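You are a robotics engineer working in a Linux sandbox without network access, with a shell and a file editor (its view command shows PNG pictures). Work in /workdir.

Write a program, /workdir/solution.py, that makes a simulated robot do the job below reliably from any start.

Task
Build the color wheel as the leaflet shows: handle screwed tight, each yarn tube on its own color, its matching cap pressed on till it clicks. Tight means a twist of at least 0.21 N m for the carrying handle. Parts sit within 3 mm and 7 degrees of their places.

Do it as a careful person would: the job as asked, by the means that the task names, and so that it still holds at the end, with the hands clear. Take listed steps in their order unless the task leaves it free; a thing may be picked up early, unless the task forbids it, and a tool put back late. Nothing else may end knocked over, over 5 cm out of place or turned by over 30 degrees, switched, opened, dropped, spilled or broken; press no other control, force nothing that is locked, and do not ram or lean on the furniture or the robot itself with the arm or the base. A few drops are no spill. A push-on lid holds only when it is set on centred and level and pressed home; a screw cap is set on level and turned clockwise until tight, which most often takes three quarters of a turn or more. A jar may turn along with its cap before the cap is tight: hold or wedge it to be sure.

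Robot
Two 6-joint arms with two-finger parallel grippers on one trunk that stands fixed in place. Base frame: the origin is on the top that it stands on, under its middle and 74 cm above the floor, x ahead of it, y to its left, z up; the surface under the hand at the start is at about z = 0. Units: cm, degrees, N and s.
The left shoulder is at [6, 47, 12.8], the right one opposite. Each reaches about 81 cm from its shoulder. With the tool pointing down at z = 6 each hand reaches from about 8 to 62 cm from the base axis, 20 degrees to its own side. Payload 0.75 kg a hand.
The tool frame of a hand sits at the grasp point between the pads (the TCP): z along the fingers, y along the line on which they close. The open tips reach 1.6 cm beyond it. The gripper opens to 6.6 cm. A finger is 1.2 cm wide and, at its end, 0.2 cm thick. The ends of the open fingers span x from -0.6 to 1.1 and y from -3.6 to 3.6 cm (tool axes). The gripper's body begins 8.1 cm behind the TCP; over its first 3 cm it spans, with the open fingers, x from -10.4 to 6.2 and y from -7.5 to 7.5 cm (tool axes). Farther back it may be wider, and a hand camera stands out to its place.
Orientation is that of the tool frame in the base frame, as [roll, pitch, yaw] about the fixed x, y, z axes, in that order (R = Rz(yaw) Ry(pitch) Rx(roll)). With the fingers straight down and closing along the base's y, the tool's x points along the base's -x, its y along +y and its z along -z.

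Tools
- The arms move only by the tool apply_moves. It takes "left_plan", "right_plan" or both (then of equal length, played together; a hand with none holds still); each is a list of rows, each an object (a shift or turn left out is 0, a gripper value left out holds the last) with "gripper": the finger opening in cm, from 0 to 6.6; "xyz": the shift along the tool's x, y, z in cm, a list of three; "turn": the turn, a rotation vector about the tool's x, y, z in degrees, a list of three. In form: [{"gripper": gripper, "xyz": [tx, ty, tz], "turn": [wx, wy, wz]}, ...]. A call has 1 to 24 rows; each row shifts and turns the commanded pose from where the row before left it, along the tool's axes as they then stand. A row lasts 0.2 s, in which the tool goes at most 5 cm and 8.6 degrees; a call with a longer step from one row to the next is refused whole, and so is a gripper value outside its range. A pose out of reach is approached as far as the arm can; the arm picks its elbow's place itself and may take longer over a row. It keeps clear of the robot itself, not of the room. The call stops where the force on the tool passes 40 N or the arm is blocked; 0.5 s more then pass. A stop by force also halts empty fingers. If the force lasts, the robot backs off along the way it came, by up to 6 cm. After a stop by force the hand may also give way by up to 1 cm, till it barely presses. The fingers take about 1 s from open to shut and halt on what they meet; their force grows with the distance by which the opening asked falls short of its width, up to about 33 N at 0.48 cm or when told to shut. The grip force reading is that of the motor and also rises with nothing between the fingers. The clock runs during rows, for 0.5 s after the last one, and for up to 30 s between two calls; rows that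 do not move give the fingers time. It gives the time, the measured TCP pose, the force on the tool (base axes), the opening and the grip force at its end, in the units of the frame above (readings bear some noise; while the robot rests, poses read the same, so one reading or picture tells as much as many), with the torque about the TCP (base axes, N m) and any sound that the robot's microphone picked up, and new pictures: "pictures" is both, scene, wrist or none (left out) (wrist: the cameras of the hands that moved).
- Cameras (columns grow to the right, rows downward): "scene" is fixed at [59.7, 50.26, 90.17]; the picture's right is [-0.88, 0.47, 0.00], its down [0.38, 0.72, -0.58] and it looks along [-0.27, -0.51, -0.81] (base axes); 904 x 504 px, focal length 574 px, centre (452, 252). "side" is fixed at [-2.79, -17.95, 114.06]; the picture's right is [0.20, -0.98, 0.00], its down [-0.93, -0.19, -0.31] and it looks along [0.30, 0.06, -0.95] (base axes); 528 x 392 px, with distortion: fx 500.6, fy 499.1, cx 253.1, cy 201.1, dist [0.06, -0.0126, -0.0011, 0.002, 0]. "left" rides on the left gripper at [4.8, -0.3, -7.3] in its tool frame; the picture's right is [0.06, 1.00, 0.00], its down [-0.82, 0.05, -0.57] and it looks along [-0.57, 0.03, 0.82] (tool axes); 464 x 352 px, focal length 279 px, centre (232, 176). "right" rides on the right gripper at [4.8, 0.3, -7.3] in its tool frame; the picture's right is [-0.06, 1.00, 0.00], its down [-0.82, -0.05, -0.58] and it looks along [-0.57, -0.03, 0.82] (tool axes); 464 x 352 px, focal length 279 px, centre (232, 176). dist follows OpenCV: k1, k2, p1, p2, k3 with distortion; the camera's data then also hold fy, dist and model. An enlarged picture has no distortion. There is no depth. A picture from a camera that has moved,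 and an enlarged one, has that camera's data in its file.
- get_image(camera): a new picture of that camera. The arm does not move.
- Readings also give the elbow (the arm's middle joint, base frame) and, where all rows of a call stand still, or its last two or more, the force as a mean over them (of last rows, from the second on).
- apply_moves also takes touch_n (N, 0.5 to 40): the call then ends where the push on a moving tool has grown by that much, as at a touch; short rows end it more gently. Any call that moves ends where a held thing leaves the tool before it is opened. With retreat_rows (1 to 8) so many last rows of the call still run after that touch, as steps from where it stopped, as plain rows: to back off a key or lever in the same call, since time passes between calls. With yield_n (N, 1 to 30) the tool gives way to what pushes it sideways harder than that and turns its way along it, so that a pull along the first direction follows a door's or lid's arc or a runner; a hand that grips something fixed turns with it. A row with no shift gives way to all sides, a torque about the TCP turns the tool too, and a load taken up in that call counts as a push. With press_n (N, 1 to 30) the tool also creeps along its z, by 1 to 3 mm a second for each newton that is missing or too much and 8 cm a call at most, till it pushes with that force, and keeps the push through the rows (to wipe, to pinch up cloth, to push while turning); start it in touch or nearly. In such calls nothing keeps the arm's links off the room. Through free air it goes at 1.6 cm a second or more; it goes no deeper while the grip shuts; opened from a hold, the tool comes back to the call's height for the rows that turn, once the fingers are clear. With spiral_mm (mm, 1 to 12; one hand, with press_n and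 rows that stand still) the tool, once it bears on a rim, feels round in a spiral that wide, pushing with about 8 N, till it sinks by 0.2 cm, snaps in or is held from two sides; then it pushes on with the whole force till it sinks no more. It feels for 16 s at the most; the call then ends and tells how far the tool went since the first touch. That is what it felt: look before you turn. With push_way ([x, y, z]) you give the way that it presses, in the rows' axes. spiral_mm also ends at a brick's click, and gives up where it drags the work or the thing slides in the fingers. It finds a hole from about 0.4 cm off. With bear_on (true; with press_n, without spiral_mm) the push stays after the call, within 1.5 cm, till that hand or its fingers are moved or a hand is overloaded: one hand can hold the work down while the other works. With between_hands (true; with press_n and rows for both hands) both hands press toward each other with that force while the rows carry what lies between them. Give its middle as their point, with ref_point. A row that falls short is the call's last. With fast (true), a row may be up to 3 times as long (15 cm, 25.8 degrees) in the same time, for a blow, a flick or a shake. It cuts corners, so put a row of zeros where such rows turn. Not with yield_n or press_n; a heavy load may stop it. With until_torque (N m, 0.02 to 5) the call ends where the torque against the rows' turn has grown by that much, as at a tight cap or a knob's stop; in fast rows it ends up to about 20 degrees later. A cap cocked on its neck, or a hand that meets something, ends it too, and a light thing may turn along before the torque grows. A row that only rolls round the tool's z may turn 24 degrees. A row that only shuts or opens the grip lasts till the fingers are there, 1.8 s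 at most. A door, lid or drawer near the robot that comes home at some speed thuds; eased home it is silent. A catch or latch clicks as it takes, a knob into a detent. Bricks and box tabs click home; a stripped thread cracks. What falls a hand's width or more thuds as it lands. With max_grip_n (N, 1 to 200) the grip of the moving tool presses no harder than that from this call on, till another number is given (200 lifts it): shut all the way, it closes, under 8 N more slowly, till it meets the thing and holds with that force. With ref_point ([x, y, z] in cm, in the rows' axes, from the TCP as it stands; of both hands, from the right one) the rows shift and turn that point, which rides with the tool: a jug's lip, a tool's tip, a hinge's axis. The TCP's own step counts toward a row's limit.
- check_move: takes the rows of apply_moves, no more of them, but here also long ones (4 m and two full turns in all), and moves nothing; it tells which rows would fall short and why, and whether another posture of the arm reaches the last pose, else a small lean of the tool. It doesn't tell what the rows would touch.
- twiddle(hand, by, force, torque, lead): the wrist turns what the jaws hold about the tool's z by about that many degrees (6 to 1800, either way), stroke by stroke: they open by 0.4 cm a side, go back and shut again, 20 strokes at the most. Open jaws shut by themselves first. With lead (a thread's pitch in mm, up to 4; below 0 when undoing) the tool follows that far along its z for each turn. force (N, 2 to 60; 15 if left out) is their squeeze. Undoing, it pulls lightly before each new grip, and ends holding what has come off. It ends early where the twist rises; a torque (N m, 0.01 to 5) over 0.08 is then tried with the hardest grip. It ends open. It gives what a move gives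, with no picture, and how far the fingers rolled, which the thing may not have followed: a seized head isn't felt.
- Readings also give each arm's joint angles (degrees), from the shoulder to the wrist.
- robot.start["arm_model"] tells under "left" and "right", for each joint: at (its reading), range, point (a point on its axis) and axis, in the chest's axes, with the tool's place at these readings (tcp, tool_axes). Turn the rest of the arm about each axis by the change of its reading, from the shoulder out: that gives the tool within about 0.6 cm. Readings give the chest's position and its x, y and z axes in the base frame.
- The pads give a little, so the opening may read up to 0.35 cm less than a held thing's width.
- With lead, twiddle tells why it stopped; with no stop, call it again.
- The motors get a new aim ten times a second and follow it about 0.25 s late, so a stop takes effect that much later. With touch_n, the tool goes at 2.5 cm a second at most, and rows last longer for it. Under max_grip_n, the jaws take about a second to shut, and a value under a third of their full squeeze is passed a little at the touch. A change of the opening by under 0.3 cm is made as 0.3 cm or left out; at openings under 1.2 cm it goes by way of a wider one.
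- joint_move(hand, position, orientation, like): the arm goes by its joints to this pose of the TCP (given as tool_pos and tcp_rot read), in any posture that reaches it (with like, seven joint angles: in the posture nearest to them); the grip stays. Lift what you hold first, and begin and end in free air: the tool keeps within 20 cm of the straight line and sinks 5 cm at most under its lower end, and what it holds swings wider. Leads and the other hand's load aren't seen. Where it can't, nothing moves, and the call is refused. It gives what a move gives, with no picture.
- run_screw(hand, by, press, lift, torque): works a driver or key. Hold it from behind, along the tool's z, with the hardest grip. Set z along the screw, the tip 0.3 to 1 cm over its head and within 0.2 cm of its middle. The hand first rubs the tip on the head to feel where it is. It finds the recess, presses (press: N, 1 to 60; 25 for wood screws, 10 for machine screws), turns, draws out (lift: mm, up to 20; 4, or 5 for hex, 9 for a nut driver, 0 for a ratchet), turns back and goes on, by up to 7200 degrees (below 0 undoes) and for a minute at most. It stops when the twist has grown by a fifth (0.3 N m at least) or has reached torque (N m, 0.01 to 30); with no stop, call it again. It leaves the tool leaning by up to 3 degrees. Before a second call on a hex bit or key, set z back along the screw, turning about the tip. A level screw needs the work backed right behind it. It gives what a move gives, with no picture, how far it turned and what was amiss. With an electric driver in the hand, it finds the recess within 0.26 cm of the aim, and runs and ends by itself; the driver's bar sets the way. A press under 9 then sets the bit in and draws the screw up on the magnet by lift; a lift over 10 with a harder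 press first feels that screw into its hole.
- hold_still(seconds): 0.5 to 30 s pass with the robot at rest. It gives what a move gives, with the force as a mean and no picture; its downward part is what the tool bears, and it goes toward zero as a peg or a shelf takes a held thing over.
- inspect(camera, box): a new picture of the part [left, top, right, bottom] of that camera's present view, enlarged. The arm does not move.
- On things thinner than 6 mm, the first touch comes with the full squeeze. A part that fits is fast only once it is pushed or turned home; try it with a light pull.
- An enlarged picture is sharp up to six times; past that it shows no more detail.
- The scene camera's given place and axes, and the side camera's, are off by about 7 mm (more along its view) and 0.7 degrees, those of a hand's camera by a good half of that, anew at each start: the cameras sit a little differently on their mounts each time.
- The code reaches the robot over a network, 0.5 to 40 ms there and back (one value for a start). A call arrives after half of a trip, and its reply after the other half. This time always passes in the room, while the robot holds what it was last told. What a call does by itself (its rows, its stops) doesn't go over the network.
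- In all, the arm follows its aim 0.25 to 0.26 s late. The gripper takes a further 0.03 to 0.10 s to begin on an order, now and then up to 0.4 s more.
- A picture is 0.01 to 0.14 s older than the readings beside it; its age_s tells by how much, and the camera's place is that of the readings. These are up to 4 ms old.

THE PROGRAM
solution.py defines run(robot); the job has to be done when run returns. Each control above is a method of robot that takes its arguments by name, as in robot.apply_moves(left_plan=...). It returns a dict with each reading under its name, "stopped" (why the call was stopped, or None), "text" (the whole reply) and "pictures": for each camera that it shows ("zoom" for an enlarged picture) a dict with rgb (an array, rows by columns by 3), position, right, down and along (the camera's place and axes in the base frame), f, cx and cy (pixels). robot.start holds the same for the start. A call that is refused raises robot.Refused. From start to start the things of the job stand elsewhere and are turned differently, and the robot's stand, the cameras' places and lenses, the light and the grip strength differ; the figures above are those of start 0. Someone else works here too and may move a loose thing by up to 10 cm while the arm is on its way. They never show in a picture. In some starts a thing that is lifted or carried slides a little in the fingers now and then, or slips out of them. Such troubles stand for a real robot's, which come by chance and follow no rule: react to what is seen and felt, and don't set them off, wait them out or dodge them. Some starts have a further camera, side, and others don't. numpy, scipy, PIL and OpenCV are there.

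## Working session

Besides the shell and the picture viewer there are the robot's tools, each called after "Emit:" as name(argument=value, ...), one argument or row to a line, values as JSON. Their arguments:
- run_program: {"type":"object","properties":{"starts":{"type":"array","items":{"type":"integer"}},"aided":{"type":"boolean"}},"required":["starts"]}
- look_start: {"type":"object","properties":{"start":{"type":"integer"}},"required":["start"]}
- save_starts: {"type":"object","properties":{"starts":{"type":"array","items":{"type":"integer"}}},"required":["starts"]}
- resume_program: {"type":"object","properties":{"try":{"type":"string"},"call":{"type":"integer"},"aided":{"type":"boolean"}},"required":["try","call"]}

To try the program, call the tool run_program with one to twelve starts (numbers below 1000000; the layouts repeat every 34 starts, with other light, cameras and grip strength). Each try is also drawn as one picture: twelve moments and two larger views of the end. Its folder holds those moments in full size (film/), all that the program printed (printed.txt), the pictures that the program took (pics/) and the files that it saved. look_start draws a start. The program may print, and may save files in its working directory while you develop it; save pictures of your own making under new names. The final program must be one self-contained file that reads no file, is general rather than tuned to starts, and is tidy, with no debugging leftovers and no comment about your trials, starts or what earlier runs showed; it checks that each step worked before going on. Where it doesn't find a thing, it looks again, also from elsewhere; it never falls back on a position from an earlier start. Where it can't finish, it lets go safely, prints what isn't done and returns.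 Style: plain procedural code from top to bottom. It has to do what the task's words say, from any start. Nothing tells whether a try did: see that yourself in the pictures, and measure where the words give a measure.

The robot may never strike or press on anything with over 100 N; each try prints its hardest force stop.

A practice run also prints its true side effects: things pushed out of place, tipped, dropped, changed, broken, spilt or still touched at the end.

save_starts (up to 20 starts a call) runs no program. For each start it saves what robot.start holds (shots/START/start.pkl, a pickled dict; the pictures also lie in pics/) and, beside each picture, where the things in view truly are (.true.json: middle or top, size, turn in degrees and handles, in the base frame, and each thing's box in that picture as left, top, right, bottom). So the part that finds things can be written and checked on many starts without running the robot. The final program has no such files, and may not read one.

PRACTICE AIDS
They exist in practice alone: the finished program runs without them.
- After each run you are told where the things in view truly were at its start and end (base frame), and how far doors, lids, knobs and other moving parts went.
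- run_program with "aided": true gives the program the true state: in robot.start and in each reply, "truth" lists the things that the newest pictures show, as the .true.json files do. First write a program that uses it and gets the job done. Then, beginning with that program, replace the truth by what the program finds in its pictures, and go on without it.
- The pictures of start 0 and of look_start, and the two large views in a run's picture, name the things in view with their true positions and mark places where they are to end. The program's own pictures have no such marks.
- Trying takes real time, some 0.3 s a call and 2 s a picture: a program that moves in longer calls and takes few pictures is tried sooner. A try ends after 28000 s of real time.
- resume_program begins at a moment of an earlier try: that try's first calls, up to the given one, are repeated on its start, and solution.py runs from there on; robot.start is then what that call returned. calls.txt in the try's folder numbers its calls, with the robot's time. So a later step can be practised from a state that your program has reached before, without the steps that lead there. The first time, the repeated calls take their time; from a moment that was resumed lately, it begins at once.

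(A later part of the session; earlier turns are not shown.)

```bash
cd /workdir; cat src/55_room.py src/60_start.py
```

```text
# ---------------------------------------------------------------- keeping clear of things
#
# Fixtures are shaped like the parts, with boxes (two opposite corners) besides the cylinders.

BODY.update({
    'wheel': [(WHEEL_RADIUS, 0, WHEEL_TOP), (1.0, 0, STUD_TOP)],
    'pole': [(5.5, -2, 80)],
    'arm base': [(10.6, 0, 1.2), (7.0, 0, 17)],
    'board': [((-13.5, -13.9, 0), (13.5, 13.9, 0.8))],
    'racks': [((1.5, -10.1, 0), (11.8, 10.1, 2.8))],
    'pegs': [((-3.8, -11, 0), (3.8, 3, 1.6)), ((-8.3, 9.3, 0), (-6.7, 10.9, 2.4)), ((6.5, 9.6, 0), (7.5, 10.6, 2.4))],
    'leaflet': [((0, -21.1, -12), (14, 21.1, 30.2))],
    'unseen things': [((-10, -90, 0), (90, 90, 11.5))],
    'unseen leaflet': [((0, -60, -5), (20, 60, 45))],
})
FINGER_LEVELS = np.array([[1.6, -0.3, 0.8, 0.1, 0.25], [0, -1.0, 1.3, 0.15, 1.05],        # z, x range, y range
                          [-2.5, -1.8, 2.0, 0.4, 2.15], [-5, -2.85, 2.85, 0.7, 3.05], [-7, -2.85, 2.85, 0.7, 3.2]])
HAND_BALLS = np.array([[x, y, -8.6, 2.1] for x in (-1.4, 1.4) for y in np.linspace(-6.3, 6.3, 7)]
                      + [[x, y, z, 2.2] for x in (-10.1, -7.6, -5.1) for y in (-1.9, 1.9) for z in (-9.6, -12.2)]
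                      + [[4.6, y, z, 2.0] for y in (-0.8, 0.8) for z in (-8.2, -10.2)]
                      + [[0, 0, z, 5.2] for z in (-13, -16.5)])


def hand_balls(width):
    """Balls (x, y, z, radius) in the tool frame that cover the fingers and the hand's body."""
    levels = np.array([[np.interp(-z, -FINGER_LEVELS[:, 0], column) for column in FINGER_LEVELS.T]
                       for z in (1.6, 0.9, 0.1, -0.8, -1.8, -2.9, -4, -5, -6.2)])
    fingers = [[x, side * (width / 2 + y), z, 0.1] for z, x0, x1, y0, y1 in levels for side in (-1, 1)
               for x, y in ((x0, y0), (x1, y0), (x0, y1), ((x0 + x1) / 2, y1), (x1, y1))]
    return np.vstack([fingers, HAND_BALLS])


def held_balls(held):
    rims = [circle(radius, z, np.linspace(0, 360, 8 if radius < 3 else 30, endpoint=False))[0]
            for radius, low, high in BODY[held.part.kind] for z in np.linspace(low, high, 2 + int((high - low) / 2))]
    points = held.p + np.vstack(rims) @ held.axes.T
    return np.hstack([points, np.full((len(points), 1), 0.15)])


def balls_at(arm, postures, balls):
    """Centres (a row for each posture) and radii of the hand's balls and the forearm's."""
    centres = []
    for q in postures:
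        elbow, wrist, tcp, axes = skeleton(q)
        centres.append(np.vstack([tcp + balls[:, :3] @ axes.T, np.linspace(wrist, elbow, 7)]))
    return shoulder_of(arm) + np.array(centres), np.append(balls[:, 3], [4.8] * 7)


def carried_balls(arm, width=None):
    balls = hand_balls(arm.width if width is None else width)
    return np.vstack([balls, held_balls(arm.held)]) if arm.held else balls


def box_gaps(local, low, high):
    beyond = np.maximum(low - local, local - high)
    return np.linalg.norm(np.maximum(beyond, 0), axis=-1) + np.minimum(beyond.max(-1), 0)


def gaps_to(thing, points):
    local = (points - thing.p) @ thing.axes
    return np.min([cylinder_gaps(local, *shape) if len(shape) == 3 else box_gaps(local, *shape)
                   for shape in BODY[thing.kind]], 0)


def obstacles(world, without=()):
    held = [arm.held.part for arm in world.arms if arm.held]
    return [thing for thing in world.fixtures + world.parts
            if thing.p is not None and not any(thing is other for other in (*without, *held))]


def clearance(world, arm, postures, balls, without=()):
    """The room that is left round the arm in each posture; fingertips may come close to what is flat."""
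    centres, radii = balls_at(arm, postures, balls)
    flat_bonus = 0.5 * (radii < 0.12)
    gaps = centres[..., 2] + flat_bonus
    for thing in obstacles(world, without):
        near = ((centres - thing.p) ** 2).sum(-1) < (18 if thing.kind in VISIBLE else 200) ** 2
        if near.any():
            bonus = np.broadcast_to(flat_bonus, near.shape)[near] if thing.kind in ('board', 'pegs') else 0
            gaps[near] = np.minimum(gaps[near], gaps_to(thing, centres[near]) + bonus)
    return (gaps - radii).min(1)


def room_between_arms(arm, postures, others=None):
    """The least distance from the arm in these postures to the other arm, in its present or the given ones."""
    mine, my_radii = balls_at(arm, postures, carried_balls(arm)[::2])
    theirs, their_radii = balls_at(arm.other, others or [arm.other.q], carried_balls(arm.other)[::2])
    apart = cdist(mine.reshape(-1, 3), theirs.reshape(-1, 3))
    return (apart - np.tile(my_radii, len(mine))[:, None] - np.tile(their_radii, len(theirs))).min()


# ---------------------------------------------------------------- finding a way

def joint_line(a, b):
    return list(np.linspace(a, b, 2 + int(np.abs(b - a).max() / 3)))


def ways_out(arm, q):
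    """Paths that raise the hand from a posture by more and more."""
    p, axes = pose_at(arm, q)
    ways = [[q]]
    for rise in (3, 7, 12):
        path = straight_path(arm, p + rise * UP, axes, q)
        if path and comfortable(path[-1], 0):
            ways.append([q] + path)
    for way in (ways[0], ways[-1]):
        last = way[-1]
        raised = last + np.array([0, -14, 0, 0, 0, 0]), last + np.array([0, -26, 14, 0, 0, 0])
        folded = np.array([last[0], *PARKED[1:5], last[5]])
        ways += [way + joint_line(last, end)[1:] for end in (*raised, folded) if comfortable(end, 0)]
    return ways


def plan_path(world, arm, goal, balls, shun_other):
    """The shortest of some raised paths to a posture that keeps clear of everything, or None."""
    ends = np.array([arm.p, pose_at(arm, goal)[0]])
    room_at_ends = np.minimum(clearance(world, arm, [arm.q, goal], balls), 3) - 0.3

    def clear(path):
        places = np.array([pose_at(arm, q)[0] for q in path])
        needed = np.minimum((room_at_ends + 0.2 * cdist(places, ends)).min(1), 2.2)
        return (np.all(clearance(world, arm, path, balls) > needed)
                and (not shun_other or room_between_arms(arm, path[::2]) > shun_other))

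    def length(way):
        return sum(np.abs((b - a) * [1, 1, 0.6, 0.4, 0.4, 0.3]).max() for a, b in zip(way, way[1:]))

    outs, ins = ([(way, length(way)) for way in ways_out(arm, q) if clear(way)] for q in (arm.q, goal))
    pairs = [(out_length + in_length + length([out[-1], into[-1]]), out, into)
             for out, out_length in outs for into, in_length in ins]
    for _, out, into in sorted(pairs, key=lambda pair: pair[0]):
        middle = joint_line(out[-1], into[-1])
        if clear(middle):
            return out[1:] + middle[1:] + into[-2::-1]
    return None


def travel(world, arm, goal, width=None, make_way=True):
    """Take the arm to a posture; the other arm parks if it is in the way and may give way."""
    balls = carried_balls(arm, max(arm.width, width or 0))
    path = plan_path(world, arm, goal, balls, 0 if make_way else 2.5)
    if path is None:
        raise Trouble(f'no clear way for the {arm.name} arm')
    if make_way and min(room_between_arms(arm, path[::2]) + 4, room_between_arms(arm, [goal])) < 9:
        park(world, arm.other)
    step, turn = (5, 12) if arm.held else (7, 16)
    follow(arm, path, step, turn, grip=width, rest=1)


def park(world, arm):
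    if np.abs(arm.q - PARKED).max() > 3:
        travel(world, arm, PARKED, make_way=False)


def view_postures(arm, target, distances, tilts, step=20):
    """Postures in which the hand's camera has the target in the part of its picture above the fingers."""
    for azimuth in range(0, 360, step):
        for tilt in tilts:
            gaze = rot_z(azimuth) @ rot_y(180 + tilt)
            for roll in range(0, 360, 30):
                axes = gaze @ rot_z(roll) @ rot_y(23)
                for distance in distances:
                    place = target - distance * gaze[:, 2]
                    q = joints_for(arm, place - axes @ CAMERA_PLACE[arm.name], axes)
                    if comfortable(q):
                        yield q, place


def best_view(world, arm, target, distances, tilts, cost=None, others=None):
    """The cheapest view posture that has room; with others, also beside these postures of the other arm."""
    options = [(np.abs(q - arm.q).max() / 150 + 0.5 * strain(q) + (cost(place) if cost else 0), q)
               for q, place in view_postures(arm, target, distances, tilts)]
    balls = hand_balls(OPEN)
    for _, q in sorted(options, key=lambda option: option[0]):
        if clearance(world, arm, [q], balls)[0] > 2.2 and (not others or room_between_arms(arm, [q], others) > 4.5):
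            return q
    return None


def closeup(arm, target, half):
    """An enlarged view that reaches half cm to either side of the target."""
    place, axes = hand_camera(arm.name, arm.error, arm.q)
    given = arm.first_picture
    local = (target - place) @ axes
    size = np.array(given['rgb'].shape[1::-1])
    reach = size / 2 * np.clip(given['f'] * half / local[2] / (size[1] / 2), 1 / 6, 1)
    middle = np.clip(size / 2 + given['f'] * local[:2] / local[2], reach, size - reach)
    reply = arm.robot.inspect(camera=arm.name, box=[*(middle - reach).tolist(), *(middle + reach).tolist()])
    return hand_view(arm, reply['pictures']['zoom'])


# ---------------------------------------------------------------- getting one's bearings

def fixture(kind, p, axes=np.eye(3)):
    return new_part(kind, None, np.array(p, float), axes)


def new_world(robot):
    left, right = new_arm(robot, 'left'), new_arm(robot, 'right')
    left.other, right.other = right, left
    parts = [new_part(kind, None) for kind in ('spacer', 'plate', 'handle')]
    parts += [new_part(kind, color) for kind in ('tube', 'cap') for color in TUBE_ORDER]
    fixtures = [fixture('pole', (0, 0, 0), rot_y(-17)), fixture('unseen things', (0, 0, 0)),
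                fixture('unseen leaflet', (48, 0, 0), rot_y(20))]
    fixtures += [fixture('arm base', at_height(shoulder, 0)) for shoulder in SHOULDER.values()]
    return Record(robot=robot, arms=[left, right], parts=parts, fixtures=fixtures, wheel=None,
                  spacer=parts[0], plate=parts[1], handle=parts[2], strays=[], wheel_lost=False, rng=np.random.default_rng(0))


def free_arms(world):
    return [arm for arm in world.arms if not arm.held]


def scene_view(world):
    return as_view(world.robot.get_image(camera='scene')['pictures']['scene'])


def rough_wheel(world):
    """The wheel's rough pose, from the first view that shows enough of it."""
    def views():
        yield scene_view(world)
        yield from map(look, world.arms)
        for arm in world.arms:
            park(world, arm)
        yield scene_view(world)
        yield from survey(world, 4, np.array([28, 0, 0]))

    for view in views():
        wheel, share = spot_wheel(view, (28, 0), 25)
        if share > 0.35:
            return wheel
    raise Trouble('the wheel base is nowhere to be seen')


def calibrate(world):
    """Find the errors of both arms and their cameras from views of the wheel."""
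    for arm in world.arms:
        arm.error = np.zeros(len(ERROR_SPREAD))
        update_pose(arm)
    wheel, sightings = rough_wheel(world), []
    for arm in world.arms:
        park(world, arm.other)

        def allowed(q):
            return clearance(world, arm, [q], hand_balls(OPEN))[0] > 3.5

        for q in telling_postures(arm, wheel, 8, allowed):
            travel(world, arm, q)
            view = look(arm)
            match = match_pattern(view, wheel)
            if match:
                sightings.append((view, match[0]))
                wheel = match[1]
    if min(sum(view.hand == arm.name for view, _ in sightings) for arm in world.arms) < 5:
        raise Trouble('too few views showed the wheel')
    world.wheel, misses = solve_calibration(world.arms, sightings, wheel)
    if max(misses) > 1.5:
        raise Trouble('the views of the wheel do not agree')
    for arm in world.arms:
        arm.balance[:] = white_balance([view for view, _ in sightings if view.hand == arm.name])
    for view, _ in sightings:
        view.hsv = None
    return [view for view, _ in sightings]


def overview_postures(world, arm, count):
    """Random postures that look down on the table from high up."""
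    side, found = np.sign(SHOULDER[arm.name][1]), []
    for _ in range(6 * count):
        lean = world.rng.normal(0, 14, 2)
        axes = turn_matrix([*lean, 0]) @ tool_down(world.rng.uniform(0, 360), -20)
        place = world.rng.uniform((12, -4, 34), (44, 56, 46)) * [1, side, 1]
        q = joints_for(arm, place - axes @ CAMERA_PLACE[arm.name], axes)
        if comfortable(q) and abs(q[5]) < 140:
            found.append(q)
    return [q for q, room in zip(found, clearance(world, arm, found, hand_balls(OPEN))) if room > 3][:count]


def coverage(view, cells):
    """How well a view shows each of these points."""
    sight = cells - view.place
    shown = (sample(open_area(view), project(view, cells), True, 0) > 0) & (sight @ view.axes[:, 2] > 5)
    return shown * np.minimum(1, 44 / np.linalg.norm(sight, axis=1)) ** 2 * np.clip(-unit(sight)[:, 2] * 3 - 1.5, 0, 1)


def survey(world, count, around=None, earlier=()):
    """Take count views that, with the earlier ones, best cover the table or the part of it round a point."""
    cells = level_grid((33, 0), 60, 4, 3).reshape(-1, 3)
    cells = cells[(cells[:, 0] > 8) & (cells[:, 0] < 58)]
    need = np.where(cells[:, 1] > 0, 1.5, 1.0) if around is None else np.exp(-cdist(cells, [around])[:, 0] / 8)
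    for view in earlier:
        need = need * 0.75 ** coverage(view, cells)
    options, chosen = [], []
    for arm in free_arms(world):
        sample_view = hand_view(arm, arm.first_picture)
        sample_view.width = OPEN
        open_area(sample_view)
        for q in overview_postures(world, arm, 200):
            sample_view.place, sample_view.axes = hand_camera(arm.name, arm.error, q)
            options.append((arm, q, coverage(sample_view, cells)))
    for _ in range(count):
        arm, q, shown = options.pop(int(np.argmax([need @ option[2] for option in options])))
        need = need * 0.45 ** shown
        chosen.append((arm, q))
    views = []
    for arm in world.arms[::-1]:
        postures = [q for owner, q in chosen if owner is arm]
        while postures:
            travel(world, arm, postures.pop(int(np.argmin([norm(q - arm.q) for q in postures]))), OPEN)
            views.append(look(arm))
    return views
```

```bash
cd /workdir; cat src/65_find.py src/68_check.py
```

```text
# ---------------------------------------------------------------- finding things

def outline(corners):
    """Points along a run of straight edges round a flat face, and the ways out of it."""
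    corners = np.array(corners, float)
    points = np.concatenate([np.linspace(a, b, 12)[1:-1] for a, b in zip(corners, corners[1:])])
    normal = np.cross(corners[1] - corners[0], corners[2] - corners[1])
    return points, np.repeat(unit(np.cross(np.diff(corners, axis=0), normal)), 10, 0)


BOARD_OUTLINE = outline([[x, y, 0.8] for x, y in ((13.5, 13.9), (-13.5, 13.9), (-13.5, -13.9), (13.5, -13.9), (13.5, 13.9))])
LEAFLET_OUTLINE = outline([[x, y, x * 1.73] for x, y in ((4, 21.1), (0.2, 21.1), (0.2, -21.1), (4, -21.1))])


def find_white_sheet(views, edges, low, high):
    """Place and axes of a white thing with this outline, standing between two corners; or None."""
    points, outward = edges
    images = [np.where(cv2.erode(open_area(view), np.ones((7, 7))) > 0,
                       np.log(cv2.blur(view.rgb.min(2).astype(np.float32), (3, 3)) + 10), np.nan) for view in views]

    def contrast(places, yaw, offset):
        total, count = 0, 0
        for view, image in zip(views, images):
            inner, outer = (sample(image, project(view, places[:, None] + (points + d * outward) @ rot_z(yaw).T),
                                   outside=np.nan) for d in (-offset, offset))
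            total = total + np.nansum(np.clip(inner - outer, -0.1, 0.25), 1)
            count = count + np.isfinite(inner - outer).sum(1)
        return total / (count + len(points))

    yaws = np.arange(-12, 13, 4.)
    for step in (1.6, 0.6, 0.2):
        xs, ys = np.meshgrid(*(np.arange(a, b + 0.01, step) for a, b in zip(low, high)))
        places = np.stack([xs.ravel(), ys.ravel(), 0 * xs.ravel()], 1)
        scores = np.array([contrast(places, yaw, max(0.8 * step, 0.3)) for yaw in yaws])
        i, j = np.unravel_index(scores.argmax(), scores.shape)
        place, yaw = places[j], yaws[i]
        low, high, yaws = place[:2] - 1.125 * step, place[:2] + 1.125 * step, yaw + np.arange(-3, 4) * step * 0.7
    return (place, rot_z(yaw)) if scores.max() > 0.05 else None


def find_fixtures(world, views):
    """Replace the cautious guesses about the table with the boards and the leaflet as they stand."""
    world.fixtures = [thing for thing in world.fixtures if thing.kind != 'unseen things']
    world.fixtures.append(fixture('wheel', at_height(world.wheel, 0)))
    for kinds, low, high in ((('board', 'racks'), (24, 8), (44, 52)), (('board', 'pegs'), (24, -52), (44, -8))):
        pose = find_white_sheet(views, BOARD_OUTLINE, low, high)
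        world.fixtures += [fixture(kind, *pose) for kind in kinds if pose]
    pose = find_white_sheet(views, LEAFLET_OUTLINE, (46, -16), (60, 16))
    if pose:
        world.fixtures = [thing for thing in world.fixtures if thing.kind != 'unseen leaflet']
        world.fixtures.append(fixture('leaflet', pose[0], pose[1] @ rot_y(30)))


def cover(image, view, points):
    """Blank the part of an image that shows the body round these points."""
    if np.all((points - view.place) @ view.axes[:, 2] > 1):
        cv2.fillConvexPoly(image, cv2.convexHull(np.round(project(view, points)).astype(np.int32)), 0)


def body_points(part, grow=0.0):
    """For each of a part's cylinders, points round its two rims."""
    return [part.p + np.vstack([circle(radius + grow, z, np.arange(0, 360, 30))[0] for z in (low - grow, high + grow)])
            @ part.axes.T for radius, low, high in BODY[part.kind]]


def unexplained(world, view, part, grow=0.15):
    """The pixels that show neither the camera's own fingers nor a known thing of the part's color."""
    free = cv2.erode(open_area(view), np.ones((5, 5)))
    for other in neighbours(world, part):
        for points in body_points(other, grow) if other.color == part.color and 'plate' not in (part.kind, other.kind) else ():
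            cover(free, view, points)
    for k, color in enumerate(COLORS):
        if color == part.color:
            arc = circle(WHEEL_RADIUS, 0, np.linspace(-33, 33, 7) - 60 * k)[0]
            cover(free, view, on_wheel(world.wheel, np.vstack([arc, 0.28 * arc])))
    return free


def material(view, part):
    """The pixels that plainly show the part's material."""
    saturation = hsv_of(view)[..., 1]
    if part.color in ('red', 'orange', 'yellow'):
        return (likeness(view, part) > 0.4) & (saturation > 0.43)
    if part.color:
        return likeness(view, part) > 0.22
    return (likeness(view, part) > 0.42) & (saturation < (0.52 if part.kind == 'plate' else 0.25))


def layers_for(world, views, part):
    return [(view, material(view, part).astype(np.float32), unexplained(world, view, part)) for view in views]


PLATE_LEVEL = 5.3
SHAPES = {'tube': (1.08, 4.15), 'cap': (1.55, 0.78), 'spacer': (1.5, 2.1), 'handle': (1.38, 3.3), 'plate': (8.7, 0.3)}
INSIDE = np.array([[a, b, 0, 0] for a in np.linspace(-0.9, 0.9, 10) for b in np.linspace(-0.8, 0.8, 5)])
STENCIL = np.vstack([INSIDE, [[a, b, 0, b] for a in np.linspace(-0.9, 0.9, 6) for b in (-1, 1)],
                     [[a, b, a, 0] for a in (-1, 1) for b in (-0.7, 0, 0.7)]])


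def silhouette_match(kind, layers, centres, ups):
    """How well cylinders in these poses fill the part's color and end where it ends, up to 1."""
    radius, half = SHAPES[kind]
    inner = len(INSIDE)
    gained, seen = np.zeros(len(centres)), np.zeros(len(centres))
    for view, image, free in layers:
        sight = unit(centres - view.place)
        across = unit(np.cross(ups, sight) + 1e-6)
        cos = np.minimum(np.abs((ups * sight).sum(1)), 1)[:, None]
        reach = half * np.sqrt(1 - cos ** 2) + radius * cos * np.sqrt(1 - STENCIL[:, 1] ** 2)
        length, width = STENCIL[:, 0] * reach + 0.7 * STENCIL[:, 2], STENCIL[:, 1] * radius + 0.7 * STENCIL[:, 3]
        points = centres[:, None] + length[..., None] * np.cross(sight, across)[:, None] + width[:, None] * across[:, None]
        pixels = project(view, points)
        weight = np.minimum(1, 35 / np.linalg.norm(centres - view.place, axis=1)) ** 2 * (sight @ view.axes[:, 2] > 0.3)
        valid = sample(free, pixels, True, 0) * weight[:, None]
        values = sample(image, pixels) * valid
        gained += values[:, :inner].mean(1) - 1.3 * values[:, inner:].mean(1)
        seen += valid[:, :inner].mean(1)
    return gained / (seen + 0.4)


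def over_plate(world, points):
    return world.plate.done & (points[..., 2] > PLATE_LEVEL) & (np.hypot(*(points - world.wheel).T[:2]) < 9)


def sitting_badly(world, kind, centres, ups):
    """How far cylinders in these poses float above, or sink into, whatever is under them."""
    radius, half = SHAPES[kind]
    lowest = centres[:, 2] - half * np.abs(ups[:, 2]) - radius * np.sqrt(np.maximum(1 - ups[:, 2] ** 2, 0))
    lowest -= PLATE_LEVEL * over_plate(world, centres)
    inside = [-gaps_to(thing, centres) for thing in world.fixtures if thing.kind in ('leaflet', 'arm base', 'pole')]
    return np.clip(lowest - 1.3, 0, 1) + np.maximum(-0.3 - lowest, 0) + 3 * np.clip(np.max(inside, 0) + 0.6, 0, 2)


def blob_poses(world, kind, layers):
    """Resting poses that would put a part on some patch of its color."""
    radius, half = SHAPES[kind]
    rests = [(1.8, UP)] if kind == 'plate' else [(0.6 + half, UP)] + [(0.5 + radius, direction(a)) for a in range(0, 180, 20)]
    rests += [(4.2, unit(direction(a) + UP)) for a in range(0, 360, 30)] if kind == 'tube' else []
    centres, ups = [], []
    for view, image, free in layers:
        _, _, stats, middles = cv2.connectedComponentsWithStats((image * free).astype(np.uint8))
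        for area, middle in zip(stats[1:, cv2.CC_STAT_AREA], middles[1:] + 0.5):
            spot = on_level(view, middle, 2)
            size = area * (norm(spot - view.place) / view.f) ** 2 / (4 * radius * max(radius, half))
            if 0.15 < size < 3.5 and 2 < spot[0] < 68 and abs(spot[1]) < 68:
                for ground in (0, PLATE_LEVEL)[:1 + over_plate(world, on_level(view, middle, 7))]:
                    centres += [on_level(view, middle, ground + z) for z, _ in rests]
                    ups += [up for _, up in rests]
    return np.array(centres), np.array(ups)


def best_silhouette(world, part, views):
    """The pose in which the part best explains the views, and its score."""
    layers = layers_for(world, views, part)
    centres, ups = blob_poses(world, part.kind, layers)
    if len(centres) == 0:
        return None, 0
    for spread in (1.2, 0.8, 0.5, 0.25, 0):
        scores = silhouette_match(part.kind, layers, centres, ups) - 0.2 * sitting_badly(world, part.kind, centres, ups)
        scores -= 0.1 * (ups[:, 2] < 0.9) * (part.kind == 'cap')
        scores -= sum(0.12 * (cdist(centres, [lead])[:, 0] < 3) for lead in part.false_leads)
        order = np.argsort(-scores)
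        _, distinct = np.unique(np.round(np.hstack([centres / 3, np.abs(ups[:, 2:])])[order]), axis=0, return_index=True)
        best = np.repeat(order[np.sort(distinct)[:12]], 24)
        noise = world.rng.normal(0, spread, (2, len(best), 3)) * (np.arange(len(best)) % 24 > 0)[:, None]
        centres = centres[best] + noise[0] * ([1.5, 1.5, 0.1] if part.kind == 'plate' else [0.6, 0.6, 0.3])
        ups = unit(ups[best] + 0.12 * noise[1] * (ups[best, 2:] < 1))
    return new_part(part.kind, part.color, centres[0], axes_along(ups[0] * np.sign(ups[0][2] + 1e-6))), scores.max()


def clearest(views, part, count):
    ring = part.p + SHAPES[part.kind][0] * circle(1, 0, np.arange(0, 360, 45))[0]
    worth = [sample(open_area(view), project(view, ring), True, 0).mean() / norm(view.place - part.p)
             * (unit(part.p - view.place) @ view.axes[:, 2] > 0.3) for view in views]
    return [views[k] for k in np.argsort(worth)[::-1][:count] if worth[k] > 0]


def plate_heading(plate, views):
    """The turn about the plate's axis that puts its holes where the wood is missing."""
    def wood(angle):
        holes = plate.p + circle(RING_CIRCLE, PLATE_FACE, angle + np.arange(0, 360, 60))[0] @ plate.axes.T
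        return sum((sample(likeness(view, plate), project(view, holes)) - 1)
                   @ sample(open_area(view), project(view, holes), True, 0) for view in views)
    return min(range(0, 60, 4), key=wood)


def neighbours(world, part):
    return [other for other in world.parts if other is not part and other.p is not None]


def flipped(part):
    return Record(**{**vars(part), 'axes': part.axes * [1, -1, -1]})


def near_pose(part, shift, tilt):
    """The belief that a part is within about shift cm and tilt degrees of its present pose."""
    p0, up0 = part.p.copy(), part.axes[:, 2].copy()
    return lambda p, axes: np.concatenate([(p - p0) / shift, (axes[:, 2] - up0) / math.radians(tilt)])


def detect(world, parts, views):
    """Look for parts all over the views; those that are found get their poses, the surest first."""
    pending = list(parts)
    for part in pending:
        part.p, part.oriented = None, False
    guesses = {part.name: best_silhouette(world, part, views) for part in pending}
    while pending:
        part = pending.pop(int(np.argmax([guesses[other.name][1] for other in pending])))
        found, score = guesses[part.name]
        if score < 0.3:
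            return
        clear = clearest(views, found, 5)
        if part.kind == 'plate':
            found.axes = found.axes @ rot_z(plate_heading(found, clear))
        trials = [found, flipped(found)] if part.kind == 'handle' else [found]
        shares = [fit_pose(trial, clear, neighbours(world, part), (0.8, 0.4, 0.2), near_pose(trial, 1, 12)) for trial in trials]
        if max(shares) > 0.2:
            part.p, part.axes = trials[np.argmax(shares)].p, trials[np.argmax(shares)].axes
            if part.kind not in ('cap', 'plate') and abs(part.axes[2, 2]) > 0.95:
                part.axes = np.diag([1, *np.sign(part.axes[[2, 2], 2])])
            for other in pending:
                rival = guesses[other.name][0]
                if rival and other.color == part.color and gaps_to(part, rival.p) < 2.5:
                    guesses[other.name] = best_silhouette(world, other, views)


# ---------------------------------------------------------------- keeping track of things

def lose(part, last):
    part.p, part.last, part.done, part.fastened, part.shunned = None, at_height(last, 0), False, False, []


def search(world):
    """Look for the lost parts, first round where they were last and then all over the table."""
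    views = []
    for count in (4, 8, 8):
        lost = [part for part in world.parts if part.p is None]
        if not lost:
            return
        views += survey(world, count, lost[0].last if count == 4 else None, views)
        detect(world, lost, views)


def refind_wheel(world):
    """Find the wheel base anew, and move along what has been put on it."""
    views = survey(world, 4, at_height(world.wheel, 0))
    wheel, share = max((spot_wheel(view, world.wheel, 12) for view in views), key=lambda found: found[1])
    for reach in (8, 4, 2):
        sightings = [(view, sector_edges(view, wheel, reach)) for view in views]
        if share < 0.15 or sum(len(edges[0]) for _, edges in sightings) < 60:
            raise Trouble('the wheel base is not to be found')
        wheel = least_squares(lambda x: np.concatenate([edge_misses(view, x, edges) for view, edges in sightings]),
                              wheel, loss='cauchy', f_scale=reach / 4).x
    if norm((wheel - world.wheel)[:2]) > 0.4 or abs(wrap(wheel[2] - world.wheel[2])) > 2:
        turn = rot_z(wheel[2] - world.wheel[2])
        for thing in obstacles(world):
            if thing.done or thing.kind == 'wheel':
                thing.p, thing.axes = at_height(wheel, 0) + turn @ (thing.p - at_height(world.wheel, 0)), turn @ thing.axes
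        world.wheel = wheel
    world.wheel_lost = False


def upright(part):
    return part.axes[2, 2] > math.cos(math.radians(7))


def refit(world, part, views, shift=0.8):
    """Bring a loose part's pose up to date from close views; it is lost if they do not show it there."""
    starts = [(part.axes, 3)]
    if part.kind == 'cap' and part.axes[2, 2] > 0.6 and shift > 0.5:
        starts = [(np.eye(3), 0.2), (part.axes, 8)] + [(rot_z(angle) @ rot_y(25), 8) for angle in range(0, 360, 90)]
    elif part.kind != 'plate' and upright(part):
        starts = [(np.eye(3), 0.2)]
    reaches = [reach for reach in (1.4, 0.8, 0.4, 0.2, 0.1, 0.06) if reach < 2 * shift]
    trials, shares = [new_part(part.kind, part.color, part.p, axes) for axes, _ in starts], []
    for trial, (_, tilt) in zip(trials, starts):
        belief = near_pose(trial, [shift, shift, 0.35 if part.kind == 'cap' else 0.25], tilt)
        shares.append(fit_pose(trial, views, neighbours(world, part), reaches, belief) + 0.15 * (tilt < 1))
    best = trials[np.argmax(shares)]
    if presence(best, views, neighbours(world, part)) < 0.55 or norm(best.p - part.p) > 3 * shift:
        part.false_leads.append(part.p)
        lose(part, part.p)
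        raise Trouble(f'the {part.name} is not where it was')
    part.p, part.axes = best.p, best.axes


def refit_in_hand(world, arm):
    """Measure with the hand's own camera how its part sits between the fingers."""
    part = arm.held.part
    view = look(arm)
    p, axes = view.tool
    trial = new_part(part.kind, part.color, part.p, part.axes)
    near = near_pose(part, 0.5, 3)

    def belief(centre, turned):
        return [(centre - p) @ axes[:, 1] / 0.1, turned[:, 2] @ axes[:, 1] / 0.02, *near(centre, turned)]

    if fit_pose(trial, [view], (), belief=belief) > 0.45:
        arm.held = hold_between(p, axes, part, trial)
        update_pose(arm)
    return view


def hold_between(p, axes, part, pose):
    return Record(part=part, p=(pose.p - p) @ axes, axes=axes.T @ pose.axes, spoilt=False)


def watch_for_strays(world, view, around):
    """Notice loose parts that have come near a point, by patches of their color that nothing accounts for."""
    for color in COLORS:
        probe = new_part('cap', color)
        free = unexplained(world, view, probe, 1.0)
        if world.plate.p is not None:
            cover(free, view, np.vstack(body_points(world.plate, 1.0)))
        _, _, stats, middles = cv2.connectedComponentsWithStats(material(view, probe) * free)
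        for area, middle in zip(stats[1:, cv2.CC_STAT_AREA], middles[1:]):
            spot = on_level(view, middle, 2)
            if (area * (norm(spot - view.place) / view.f) ** 2 > 2 and norm((spot - around)[:2]) < 10
                    and all(gaps_to(thing, spot) > 1 for thing in world.fixtures if 'leaflet' in thing.kind)
                    and all(norm(spot - earlier) > 4 for earlier in world.strays)):
                world.strays.append(spot)
                for part in obstacles(world):
                    if part.color == color and not part.done:
                        lose(part, spot)
                raise Trouble(f'something {color} has come in the way')


def openness(view, tube, end):
    """How much one end of a tube looks like the open one, where the bare wall runs on far past the yarn."""
    eye = (view.place - tube.p) @ tube.axes

    def changes(points):
        steps = np.diff(sample(smoothed(view), project(view, tube.p + points @ tube.axes.T)).mean(-2), axis=0)
        return steps - steps.mean(0)

    def past_yarn(lengths):
        return (end * (4.165 + lengths) - 0.185)[:, None] * UP

    half = math.degrees(math.acos(1.25 / math.hypot(eye[0], eye[1])))
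    sides = circle(1, 0, heading(eye) + np.array([-half, half]))[0]
    across = np.arange(1.1, 1.42, 0.015)[:, None, None, None] * sides[:, None]
    near, far = (changes(across + past_yarn(np.linspace(*span, 12))) for span in ((-0.1, 0.2), (0.42, 0.68)))
    arc = circle(1.2, 0, heading(eye) + 180 * (eye[2] * end > 4.75) + np.arange(-60, 61, 5))[0]
    bottom = np.linalg.norm(changes(arc + past_yarn(np.arange(0.22, 0.52, 0.015))[:, None]), axis=-1).max()
    wall = np.clip((near * far).sum() / norm(near) ** 2, 0, 1) + min(norm(far) / norm(near), 1.2)
    return wall - 0.5 * math.log(bottom + 0.002)


def right_way_round(world, part, view):
    """The evidence in a close view that the part's top is the end taken for it; below 0 it is the other."""
    if part.kind == 'tube':
        return openness(view, part, 1) - openness(view, part, -1)
    trials = [Record(**vars(part)), flipped(part)]
    kept, turned = (fit_pose(trial, [view], neighbours(world, part), belief=near_pose(trial, 0.5, 8)) for trial in trials)
    return 12 * (kept - turned)


def examine(world, part):
    """Tell the top of a lying part from its bottom, with as many close views as it takes."""
    arm = min(world.arms, key=lambda arm: norm(part.p - shoulder_of(arm)))
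    evidence, places = 0.0, []

    def cost(place):
        return (4 * abs(unit(place - part.p) @ part.axes[:, 2]) + norm(place - part.p) / 20
                + sum(3 * math.exp(-norm(place - earlier) / 5) for earlier in places))

    while abs(evidence) < 1.8 and len(places) < 3:
        q = best_view(world, arm, part.p, (15, 18, 23), (5, 20, 40), cost)
        if q is None:
            raise Trouble(f'there is no good view of the {part.name}')
        travel(world, arm, q, OPEN)
        view = closeup(arm, part.p, 6)
        refit(world, part, [view])
        evidence += right_way_round(world, part, view)
        places.append(view.place)
    if evidence < 0:
        part.axes = flipped(part).axes
    part.oriented = True
```

```bash
cd /workdir; cat src/70_grasp.py src/75_take.py src/80_gauge.py
```

```text
# ---------------------------------------------------------------- choosing grasps
#
# A hold is a part's pose in the tool frame. The fingers close across the part's axis, at some
# height along it; the hold's lean is the angle between that axis and the tool's. A stance is a
# way for an arm to take or leave a part in a given pose with a given hold.

GRIP_HEIGHTS = {'spacer': (1.1, 0), 'plate': (0.5,), 'handle': (2.4, 0.3), 'tube': (3.3, 1.5, 0), 'cap': (0.1,)}
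GRIP_FORCE = {'spacer': 20, 'plate': 30, 'handle': 24, 'tube': 20, 'cap': 20}
SEAT_HEIGHT = {'spacer': 3.1, 'plate': 6.2, 'handle': 10.5, 'tube': 5.75, 'cap': 10.0}
ENTRY = {'spacer': 7.5, 'plate': 3.3, 'handle': 1.3, 'tube': 4.8, 'cap': 1.3}       # first touch, over the seat
SEATING_LEAN = {'spacer': 30, 'plate': 30, 'handle': 0, 'tube': 20, 'cap': 20}
LEANS = (0, 10, -10, 20, -20, 30, -30, 45, -45, 60, -60, 90, -90, 120, -120, 135, -135)
BACK = 6


def new_hold(part, lean, height):
    axes = tool_down(30, lean).T
    return Record(part=part, p=np.array([0, 0, 1]) - height * axes[:, 2], axes=axes, spoilt=False)


def lean_of(hold):
    return angle_between(hold.axes[:, 2], np.array([0, 0, -1]))


def thickness(part):
    """The part's width where the fingers take it."""
    return 2 * max(radius for radius, _, _ in BODY[part.kind] if radius < 3)


def tool_for(hold, p, axes):
    """The tool pose that puts the held part in a pose."""
    tool = axes @ hold.axes.T
    return p - tool @ hold.p, tool


def seat_of(world, part):
    """The pose in which a part is to end."""
    if part.color is None:
        return at_height(world.wheel, SEAT_HEIGHT[part.kind]), rot_z(world.wheel[2])
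    angle = world.wheel[2] - 60 * COLORS.index(part.color)
    angle += wrap(heading(world.plate.axes[:, 0]) - angle, 60)
    return at_height(world.plate.p + RING_CIRCLE * direction(angle), SEAT_HEIGHT[part.kind]), np.eye(3)


def find_stance(world, arm, hold, p, axes, rise=3, liking=None):
    """The best stance from which the hand can both back away open and rise with the part; or None."""
    part = hold.part
    if part.kind != 'plate':
        axes = rot_z(heading(axes[:, 2])) @ rot_y(angle_between(axes[:, 2], UP))
    options = []
    for spin in range(0, 360, 60 if part.kind == 'plate' else 15):
        tcp, tool = tool_for(hold, p, axes @ rot_z(spin))
        if tool[2, 2] > -0.4 or abs(tool[2, 1]) > 0.45 or not comfortable(joints_for(arm, tcp, tool)):
            continue
        way = [joints_for(arm, tcp + shift, tool) for shift in (*np.outer((0, 1.5, 3.5, BACK), -tool[:, 2]), rise * UP)]
        if not comfortable(way[3], 3):
            del way[3]
        if all(comfortable(q, 3) for q in way):
            cost = 0.5 * max(map(strain, way)) + 4 * abs(tool[2, 1]) + (liking(tool) if liking else 0)
            options.append((cost, way, tool))
    best = None
    for cost, way, tool in sorted(options, key=lambda option: option[0]):
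        for extra, gap in ((0, 2.4), (0.5, 1.2)):
            if best and cost + extra > best.cost:
                continue
            width = thickness(part) + gap
            room = clearance(world, arm, way, hand_balls(width), [part]).min()
            total = cost + extra + 3 * max(0, 1.2 - room) ** 2
            if room > 0.1 and (best is None or total < best.cost):
                best = Record(arm=arm, hold=hold, cost=total, p=p, axes=tool @ hold.axes, tool=tool, width=width,
                              q=way[0], back=way[-2], above=way[-1])
    return best


def seating_stance(world, arm, hold):
    """The stance that seats the held part, turned so that the other arm can look across the fingers."""
    part = hold.part
    if hold.spoilt or lean_of(hold) > SEATING_LEAN[part.kind] + (5 if part.kind == 'handle' else 9):
        return None
    p, axes = seat_of(world, part)
    watcher = unit(at_height(shoulder_of(arm.other) - p, 0))
    return find_stance(world, arm, hold, p, axes, ENTRY[part.kind] + 2.5,
                       lambda tool: 1.5 * (tool[:, 0] @ watcher) ** 2 + (lean_of(hold) / 25) ** 2)


def taking_stances(world, part):
    """The best stance for each arm and hold in which the part can be taken from where it is."""
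    stances = []
    rise = max(3, SEAT_HEIGHT[part.kind] + ENTRY[part.kind] + 1 - part.p[2]) if on_the_wheel(world, part) else 3

    def liking(tool):
        return sum(3 * math.exp(-norm(turn_vector(tool.T @ failed)) / 25) for failed in part.shunned)

    poses = [part.axes, flipped(part).axes] if part.kind == 'spacer' else [part.axes]
    for lean in LEANS[:7] if part.kind == 'plate' or upright(part) and part.kind == 'tube' else LEANS:
        for rank, height in enumerate(GRIP_HEIGHTS[part.kind]):
            hold = new_hold(part, lean, height)
            for arm, axes in itertools.product(world.arms, poses) if held_balls(hold)[:, 2].min() > -5.5 else ():
                stance = find_stance(world, arm, hold, part.p, axes, rise, liking)
                if stance:
                    stance.cost += 0.6 * rank + 2 * (1 + stance.tool[2, 2])
                    stances.append(stance)
    return sorted(stances, key=lambda stance: stance.cost)


def on_the_wheel(world, part):
    return norm((part.p - world.wheel)[:2]) < RING_CIRCLE + 1


def free_spots(world, part):
    """Level places on the table or the boards for a part to stand on, with the room round each."""
    spots = level_grid((30, 0), 54, 2, 0).reshape(-1, 3)
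    spots = spots[(spots[:, 0] > 9) & (spots[:, 0] < 50)]
    radius = BODY[part.kind][0][0]
    level = np.ones(len(spots), bool)
    for board in (thing for thing in world.fixtures if thing.kind == 'board'):
        beyond = (np.abs((spots - board.p) @ board.axes)[:, :2] - [13.5, 13.9]).max(1)
        level &= np.abs(beyond) > radius + 1.2
        spots[beyond < 0, 2] = 0.8
    room = np.min([gaps_to(thing, spots + 0.7 * UP) for thing in obstacles(world, [part]) if thing.kind != 'board'], 0)
    room -= radius
    keep = level & (room > 1.5)
    return spots[keep], room[keep]


def likely_spots(world, part, giver, taker, count):
    """A few free spots that suit both the arm that puts the part down and the one that takes it next."""
    spots, room = free_spots(world, part)
    cost = 0.08 * np.maximum(7 - room, 0) ** 2 + cdist(spots, [part.p])[:, 0] / 60 + spots[:, 2]
    for arm, easy in ((giver, 52), (taker, 48)):
        reach = cdist(spots[:, :2], [shoulder_of(arm)[:2]])[:, 0]
        cost += (np.maximum(reach - easy, 0) / 7) ** 2 + (np.maximum(34 - reach, 0) / 7) ** 2
    chosen = []
    for _ in range(count if len(spots) else 0):
        chosen.append(spots[cost.argmin()])
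        cost += 3 * np.exp(-cdist(spots, chosen[-1:])[:, 0] / 3)
    return chosen


def plan_move(world, part, takes):
    """Choose one of the stances that take a part, and the one that leaves it: on its seat or on the way there."""
    plans = []
    for take in takes:
        seating = seating_stance(world, take.arm, take.hold)
        if seating:
            plans.append((take.cost + seating.cost, take, seating, True))
    holds = [new_hold(part, lean, GRIP_HEIGHTS[part.kind][0]) for lean in LEANS[:7]]
    finals = sorted(filter(None, (seating_stance(world, arm, hold) for arm in world.arms for hold in holds)),
                    key=lambda stance: stance.cost)
    if not finals:
        raise Trouble(f'neither arm reaches the place of the {part.name}')
    radius, bottom = BODY[part.kind][0][:2]
    for rest, lift, penalty in ((np.eye(3), -bottom, 2.5), (rot_y(90), radius, 25)):
        for giver in world.arms:
            mine = [take for take in takes if take.arm is giver and (lean_of(take.hold) < 72) == (penalty < 25)][:8]
            for spot in likely_spots(world, part, giver, finals[0].arm, 8) if mine else ():
                least = min((plan[0] for plan in plans), default=math.inf) - penalty
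                if mine[0].cost + finals[0].cost > least:
                    break
                p = spot + lift * UP
                nexts = ((final, find_stance(world, final.arm, final.hold, p, rest)) for final in finals[:4])
                onward = min((final.cost + take.cost for final, take in nexts if take), default=12)
                for take in (take for take in mine if take.cost + onward < least):
                    for turn in (0,) if penalty < 25 else range(0, 360, 45):
                        leave = find_stance(world, giver, take.hold, p, rot_z(turn) @ rest)
                        if leave:
                            plans.append((penalty + take.cost + leave.cost + onward, take, leave, False))
    if not plans:
        raise Trouble(f'there is no way to move the {part.name}')
    return min(plans, key=lambda plan: plan[0])[1:]


# ---------------------------------------------------------------- taking and leaving parts

def gripping(arm):
    return 2.1 < arm.width < thickness(arm.held.part) + 0.3


def check_grip(arm):
    if not gripping(arm):
        raise Trouble(f'the {arm.held.part.name} is not held well: the opening is {arm.width:.1f} cm')


def matching_axes(axes, part):
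    """The axes nearest to the given ones that, by its symmetry, describe the part as it is."""
    up = part.axes[:, 2] * (np.sign(part.axes[:, 2] @ axes[:, 2]) if part.kind == 'spacer' else 1)
    axes = turn_onto(axes[:, 2], up) @ axes
    return axes @ rot_z(wrap(heading(axes.T @ part.axes[:, 0]), 60)) if part.kind == 'plate' else axes


def refit_neighbours(world, part, view):
    for other in neighbours(world, part):
        if not other.done and norm((other.p - part.p)[:2]) < 8 and in_picture(view, project(view, other.p), 15):
            trial = Record(**vars(other))
            if fit_pose(trial, [view], neighbours(world, other), (0.8, 0.4, 0.2), near_pose(other, 0.5, 2)) > 0.6:
                other.p = trial.p


def take(world, stance):
    """Go for a part, close the fingers on it and lift it; False if a closer look calls for a new plan."""
    arm, part = stance.arm, stance.hold.part
    travel(world, arm, stance.back, stance.width)
    view = look(arm)
    refit(world, part, [view])
    watch_for_strays(world, view, part.p)
    refit_neighbours(world, part, view)
    axes = matching_axes(stance.axes, part)
    p, tool = tool_for(stance.hold, part.p, axes)
    way = straight_path(arm, p, tool)
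    if (way is None or norm(part.p - stance.p) > 1.5 or angle_between(axes[:, 2], stance.axes[:, 2]) > 12
            or clearance(world, arm, way, hand_balls(stance.width), [part]).min() < 0):
        return False
    arm.stance = stance
    part.shunned.append(tool)
    glide(arm, p - 1.8 * tool[:, 2], tool, step=2)
    refit(world, part, [look(arm)], 0.35)
    p, tool = tool_for(stance.hold, part.p, matching_axes(axes, part))
    for back in (0.9, 0):
        glide(arm, p - back * tool[:, 2], tool, free=back > 0)
        if (p - arm.p) @ tool[:, 2] > back + 0.5:
            raise Trouble(f'the fingers met something on their way to the {part.name}')
    set_grip(arm, 0, GRIP_FORCE[part.kind])
    part.axes = matching_axes(axes, part)
    hold = hold_between(arm.p, arm.axes, part, part)
    hold.p[1], hold.axes = 0, turn_onto(hold.axes[:, 2], hold.axes[:, 2] * [1, 0, 1]) @ hold.axes
    arm.held = hold
    check_grip(arm)
    glide(arm, at_height(arm.p, pose_at(arm, stance.above)[0][2]), step=1.5)
    check_grip(arm)
    arm.stance, part.shunned, part.false_leads, part.rechecked = None, [], [], False
    return True


def carry(world, stance):
    travel(world, stance.arm, stance.above)
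    check_grip(stance.arm)
    stance.arm.stance = stance


def lower(arm, p, axes, step):
    """Come down to a tool pose by small steps, or until something holds the tool back."""
    top = arm.p[2] - p[2]
    for height in np.linspace(top, 0, max(1, math.ceil(top / step)) + 1)[1:]:
        before = arm.p[2]
        glide(arm, p + height * UP, axes, free=False)
        if arm.p[2] - p[2] - height > 1.3 * step and before - arm.p[2] < 0.45 * step:
            return


def let_go(arm):
    """Open the fingers and draw the hand back along them."""
    arm.held = None
    set_grip(arm, arm.stance.width if arm.stance else OPEN)
    arm.stance = None
    for back in np.arange(BACK, 0, -1):
        path = straight_path(arm, arm.p - back * arm.axes[:, 2], arm.axes)
        if path and comfortable(path[-1], 1):
            follow(arm, path, step=2)
            return


def put_down(world, stance):
    arm, part = stance.arm, stance.hold.part
    carry(world, stance)
    watch_for_strays(world, refit_in_hand(world, arm), stance.p)
    p, tool = tool_for(arm.held, stance.p, turn_onto(part.axes[:, 2], stance.axes[:, 2]) @ part.axes)
    glide(arm, p + 1.4 * UP, tool, step=1.5)
    glide(arm, p + 0.7 * UP, tool)
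    lower(arm, p - 0.8 * UP, tool, 0.25)
    let_go(arm)


# ---------------------------------------------------------------- gauging over the wheel
#
# Each view is first tied to the wheel's pattern and the plate. What is then measured in it holds
# for the wheel, whatever is left of the arms' errors.

def landmarks(world, view, reach, others):
    """Known points of the wheel and of the fitted plate and handle, with their pixels and normals in a view."""
    pixels = max(2, round(reach * view.f / norm(view.place - at_height(world.wheel, 0))))
    local, found, normals = sector_edges(view, world.wheel, pixels)
    points = on_wheel(world.wheel, local)
    keep = sample(open_area(view), found, True, 0) > 0 if len(found) else np.zeros(0, bool)
    for other in others:
        keep &= ~hidden_by(other, view.place, points, 0.3)
    marks = [(points[keep], found[keep], normals[keep])]
    for part in (world.plate, world.handle):
        if part.done:
            local, found, normals, _ = find_edges(view, part, reach, [other for other in others if other is not part])
            marks.append((part.p + local @ part.axes.T, found, normals))
    return [np.concatenate(x) for x in zip(*marks)]


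def carried_view(view, before, after):
    """The view as it would be had it moved along with a frame from one pose to another."""
    turn = after[1] @ before[1].T
    return Record(**{**vars(view), 'place': after[0] + turn @ (view.place - before[0]), 'axes': turn @ view.axes,
                     'tool': (after[0] + turn @ (view.tool[0] - before[0]), turn @ view.tool[1])})


def anchored(world, view, pivot):
    """The view, shifted so that the landmarks show where they are known to be; None if they do not."""
    others = [part for part in world.parts if part.p is not None and norm((part.p - world.wheel)[:2]) < 16]

    def shifted(x):
        return carried_view(view, (pivot, np.eye(3)), (pivot + x[:3], turn_matrix(x[3:])))

    def misses(x):
        return ((project(shifted(x), points) - found) * normals).sum(1) * scale

    def residuals(x):
        return np.concatenate([softened(misses(x), reach), x / [0.4, 0.4, 0.2, 0.6, 0.6, 1]])

    x, scale = np.zeros(6), norm(view.place - pivot) / view.f
    for prepare in (open_area, smoothed, color_labels):
        prepare(view)
    for reach in (0.8, 0.4, 0.2, 0.1, 0.06):
        points, found, normals = landmarks(world, shifted(x), reach, others)
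        if len(points) < 22:
            return None
        x = least_squares(residuals, x, max_nfev=10).x
    return shifted(x) if np.mean(np.abs(misses(x)) < 0.02 + scale) > 0.6 else None


def mask_fingers(view, arm):
    for side in (-1, 1):
        corners = (FINGER_OUTLINE + [0, arm.width / 2 - 0.1, 0]) * [1.15, side, 1]
        cover(open_area(view), view, arm.p + corners @ arm.axes.T)


def field_of(part, seat):
    """The middle and the half height of what a view of a part's seat has to show."""
    return (at_height(seat, 7.5), 8.5) if part.color else (at_height(seat, 5), 11)


def watch_postures(world, stance):
    """Two postures from which the other arm sees the part over its seat, from different sides."""
    arm, part = stance.arm, stance.hold.part
    target = stance.p + (ENTRY[part.kind] + BODY[part.kind][0][1] + 1) * UP
    marks = target + np.vstack([circle(1.5, z, np.arange(0, 360, 60))[0] for z in (0, 2)])
    standing = [other for other in obstacles(world, [part]) if other.done and other.kind != 'plate']
    hand, radii = balls_at(arm, [stance.q], HAND_BALLS)
    postures, sides = [], []

    def cost(place):
        hidden = np.any([marks[:, 0] > np.inf] + [hidden_by(other, place, marks, -0.1) for other in standing], 0).mean()
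        beside = np.linalg.norm(np.cross(hand[0] - target, unit(place - target)), axis=1) - radii
        side = unit(at_height(place - target, 0))
        along_pads = abs(side @ stance.tool[:, 0])
        if part.kind == 'cap':
            angle = 8 * min(along_pads - 0.6, 0) ** 2 + (3 * (side @ sides[0]) ** 2 if sides else 3 * (along_pads - 0.7) ** 2)
        else:
            angle = 3 * (side @ sides[0] if sides else along_pads) ** 2
        return 4 * hidden + max(0, 2 - beside.min()) + angle + norm(place - target) / 30

    for _ in range(2):
        q = best_view(world, arm.other, field_of(part, stance.p)[0], (24, 30), (52, 64), cost, [stance.q, stance.above])
        if q is None:
            raise Trouble(f'the {arm.other.name} hand finds no place to watch from')
        postures.append(q)
        sides.append(unit(at_height(hand_camera(arm.other.name, arm.other.error, q)[0] - target, 0)))
    return postures


def watch(world, arm, postures, field):
    """Views by the other arm's camera, tied to the landmarks; each notes where the watched hand was."""
    views = []
    for q in sorted(postures, key=lambda q: norm(q - arm.other.q)):
        if norm(q - arm.other.q) > 3:
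            travel(world, arm.other, q, OPEN, make_way=False)
        view = closeup(arm.other, *field)
        view.watched = arm.p, arm.axes
        mask_fingers(view, arm)
        views.append(anchored(world, view, field[0]))
    if not any(views):
        world.wheel_lost = True
        raise Trouble('the wheel base is not where it was')
    return list(filter(None, views))


def gauge(world, arm, postures, seat):
    """Measure the held part against the wheel, and take the result for its place in the hand."""
    part = arm.held.part
    views = watch(world, arm, postures, field_of(part, seat))
    views = [carried_view(view, view.watched, (arm.p, arm.axes)) for view in views]
    own = anchored(world, look(arm), at_height(seat, 6)) if part.kind != 'plate' else None
    pads, best, most = arm.p + arm.axes[:, 2], None, 0.4
    for swing in (0, -12, 12, -25, 25):
        turn = turn_matrix(swing * arm.axes[:, 1])
        trial = new_part(part.kind, part.color, pads + turn @ (part.p - pads), turn @ part.axes)
        near = near_pose(trial, 0.4, 4)

        def belief(p, axes):
            centred = [(p - own.tool[0]) @ own.tool[1][:, 1] / 0.12] if own else []
            return [*centred, axes[:, 2] @ arm.axes[:, 1] / 0.015, *near(p, axes)]

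        share = fit_pose(trial, views, neighbours(world, part), (1.2, 0.6, 0.3, 0.15, 0.1, 0.06), belief)
        if share > most:
            best, most = trial, share + 0.05
        if share > 0.7:
            break
    if best is None:
        arm.held.spoilt = part.kind != 'plate'
        raise Trouble(f'the {part.name} does not sit in the hand as it should')
    swung = angle_between(best.axes[:, 2], part.axes[:, 2]) > 9
    arm.held = hold_between(arm.p, arm.axes, part, best)
    update_pose(arm)
    if swung:
        raise Trouble(f'the {part.name} has turned in the fingers')


def measure(world, part, views):
    """Fit a part that should stand on its seat; whether the views show it there or nearly there."""
    trial = new_part(part.kind, part.color, *seat_of(world, part))
    others = neighbours(world, part)
    share = fit_pose(trial, views, others, (0.6, 0.3, 0.15, 0.1, 0.06), near_pose(trial, 0.4, 3))
    if share < 0.4 or presence(trial, views, others) < 0.25:
        return False
    part.p, part.axes, part.oriented = trial.p, trial.axes, True
    return True


def views_round_wheel(world, count):
    """Slanting views of the wheel from different sides, tied to the landmarks."""
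    middle, places, views = at_height(world.wheel, 7), [], []

    def cost(place):
        return sum(4 * math.exp(-norm(place - earlier) / 14) for earlier in places)

    arms = free_arms(world)
    for arm in (arms[k * len(arms) // count] for k in range(count)):
        q = best_view(world, arm, middle, (26, 32), (40, 52), cost)
        if q is not None:
            travel(world, arm, q, OPEN)
            view = closeup(arm, middle, 12)
            places.append(view.place)
            views.append(anchored(world, view, middle))
    if not any(views):
        world.wheel_lost = True
        raise Trouble('the wheel base is not where it was')
    return list(filter(None, views))
```

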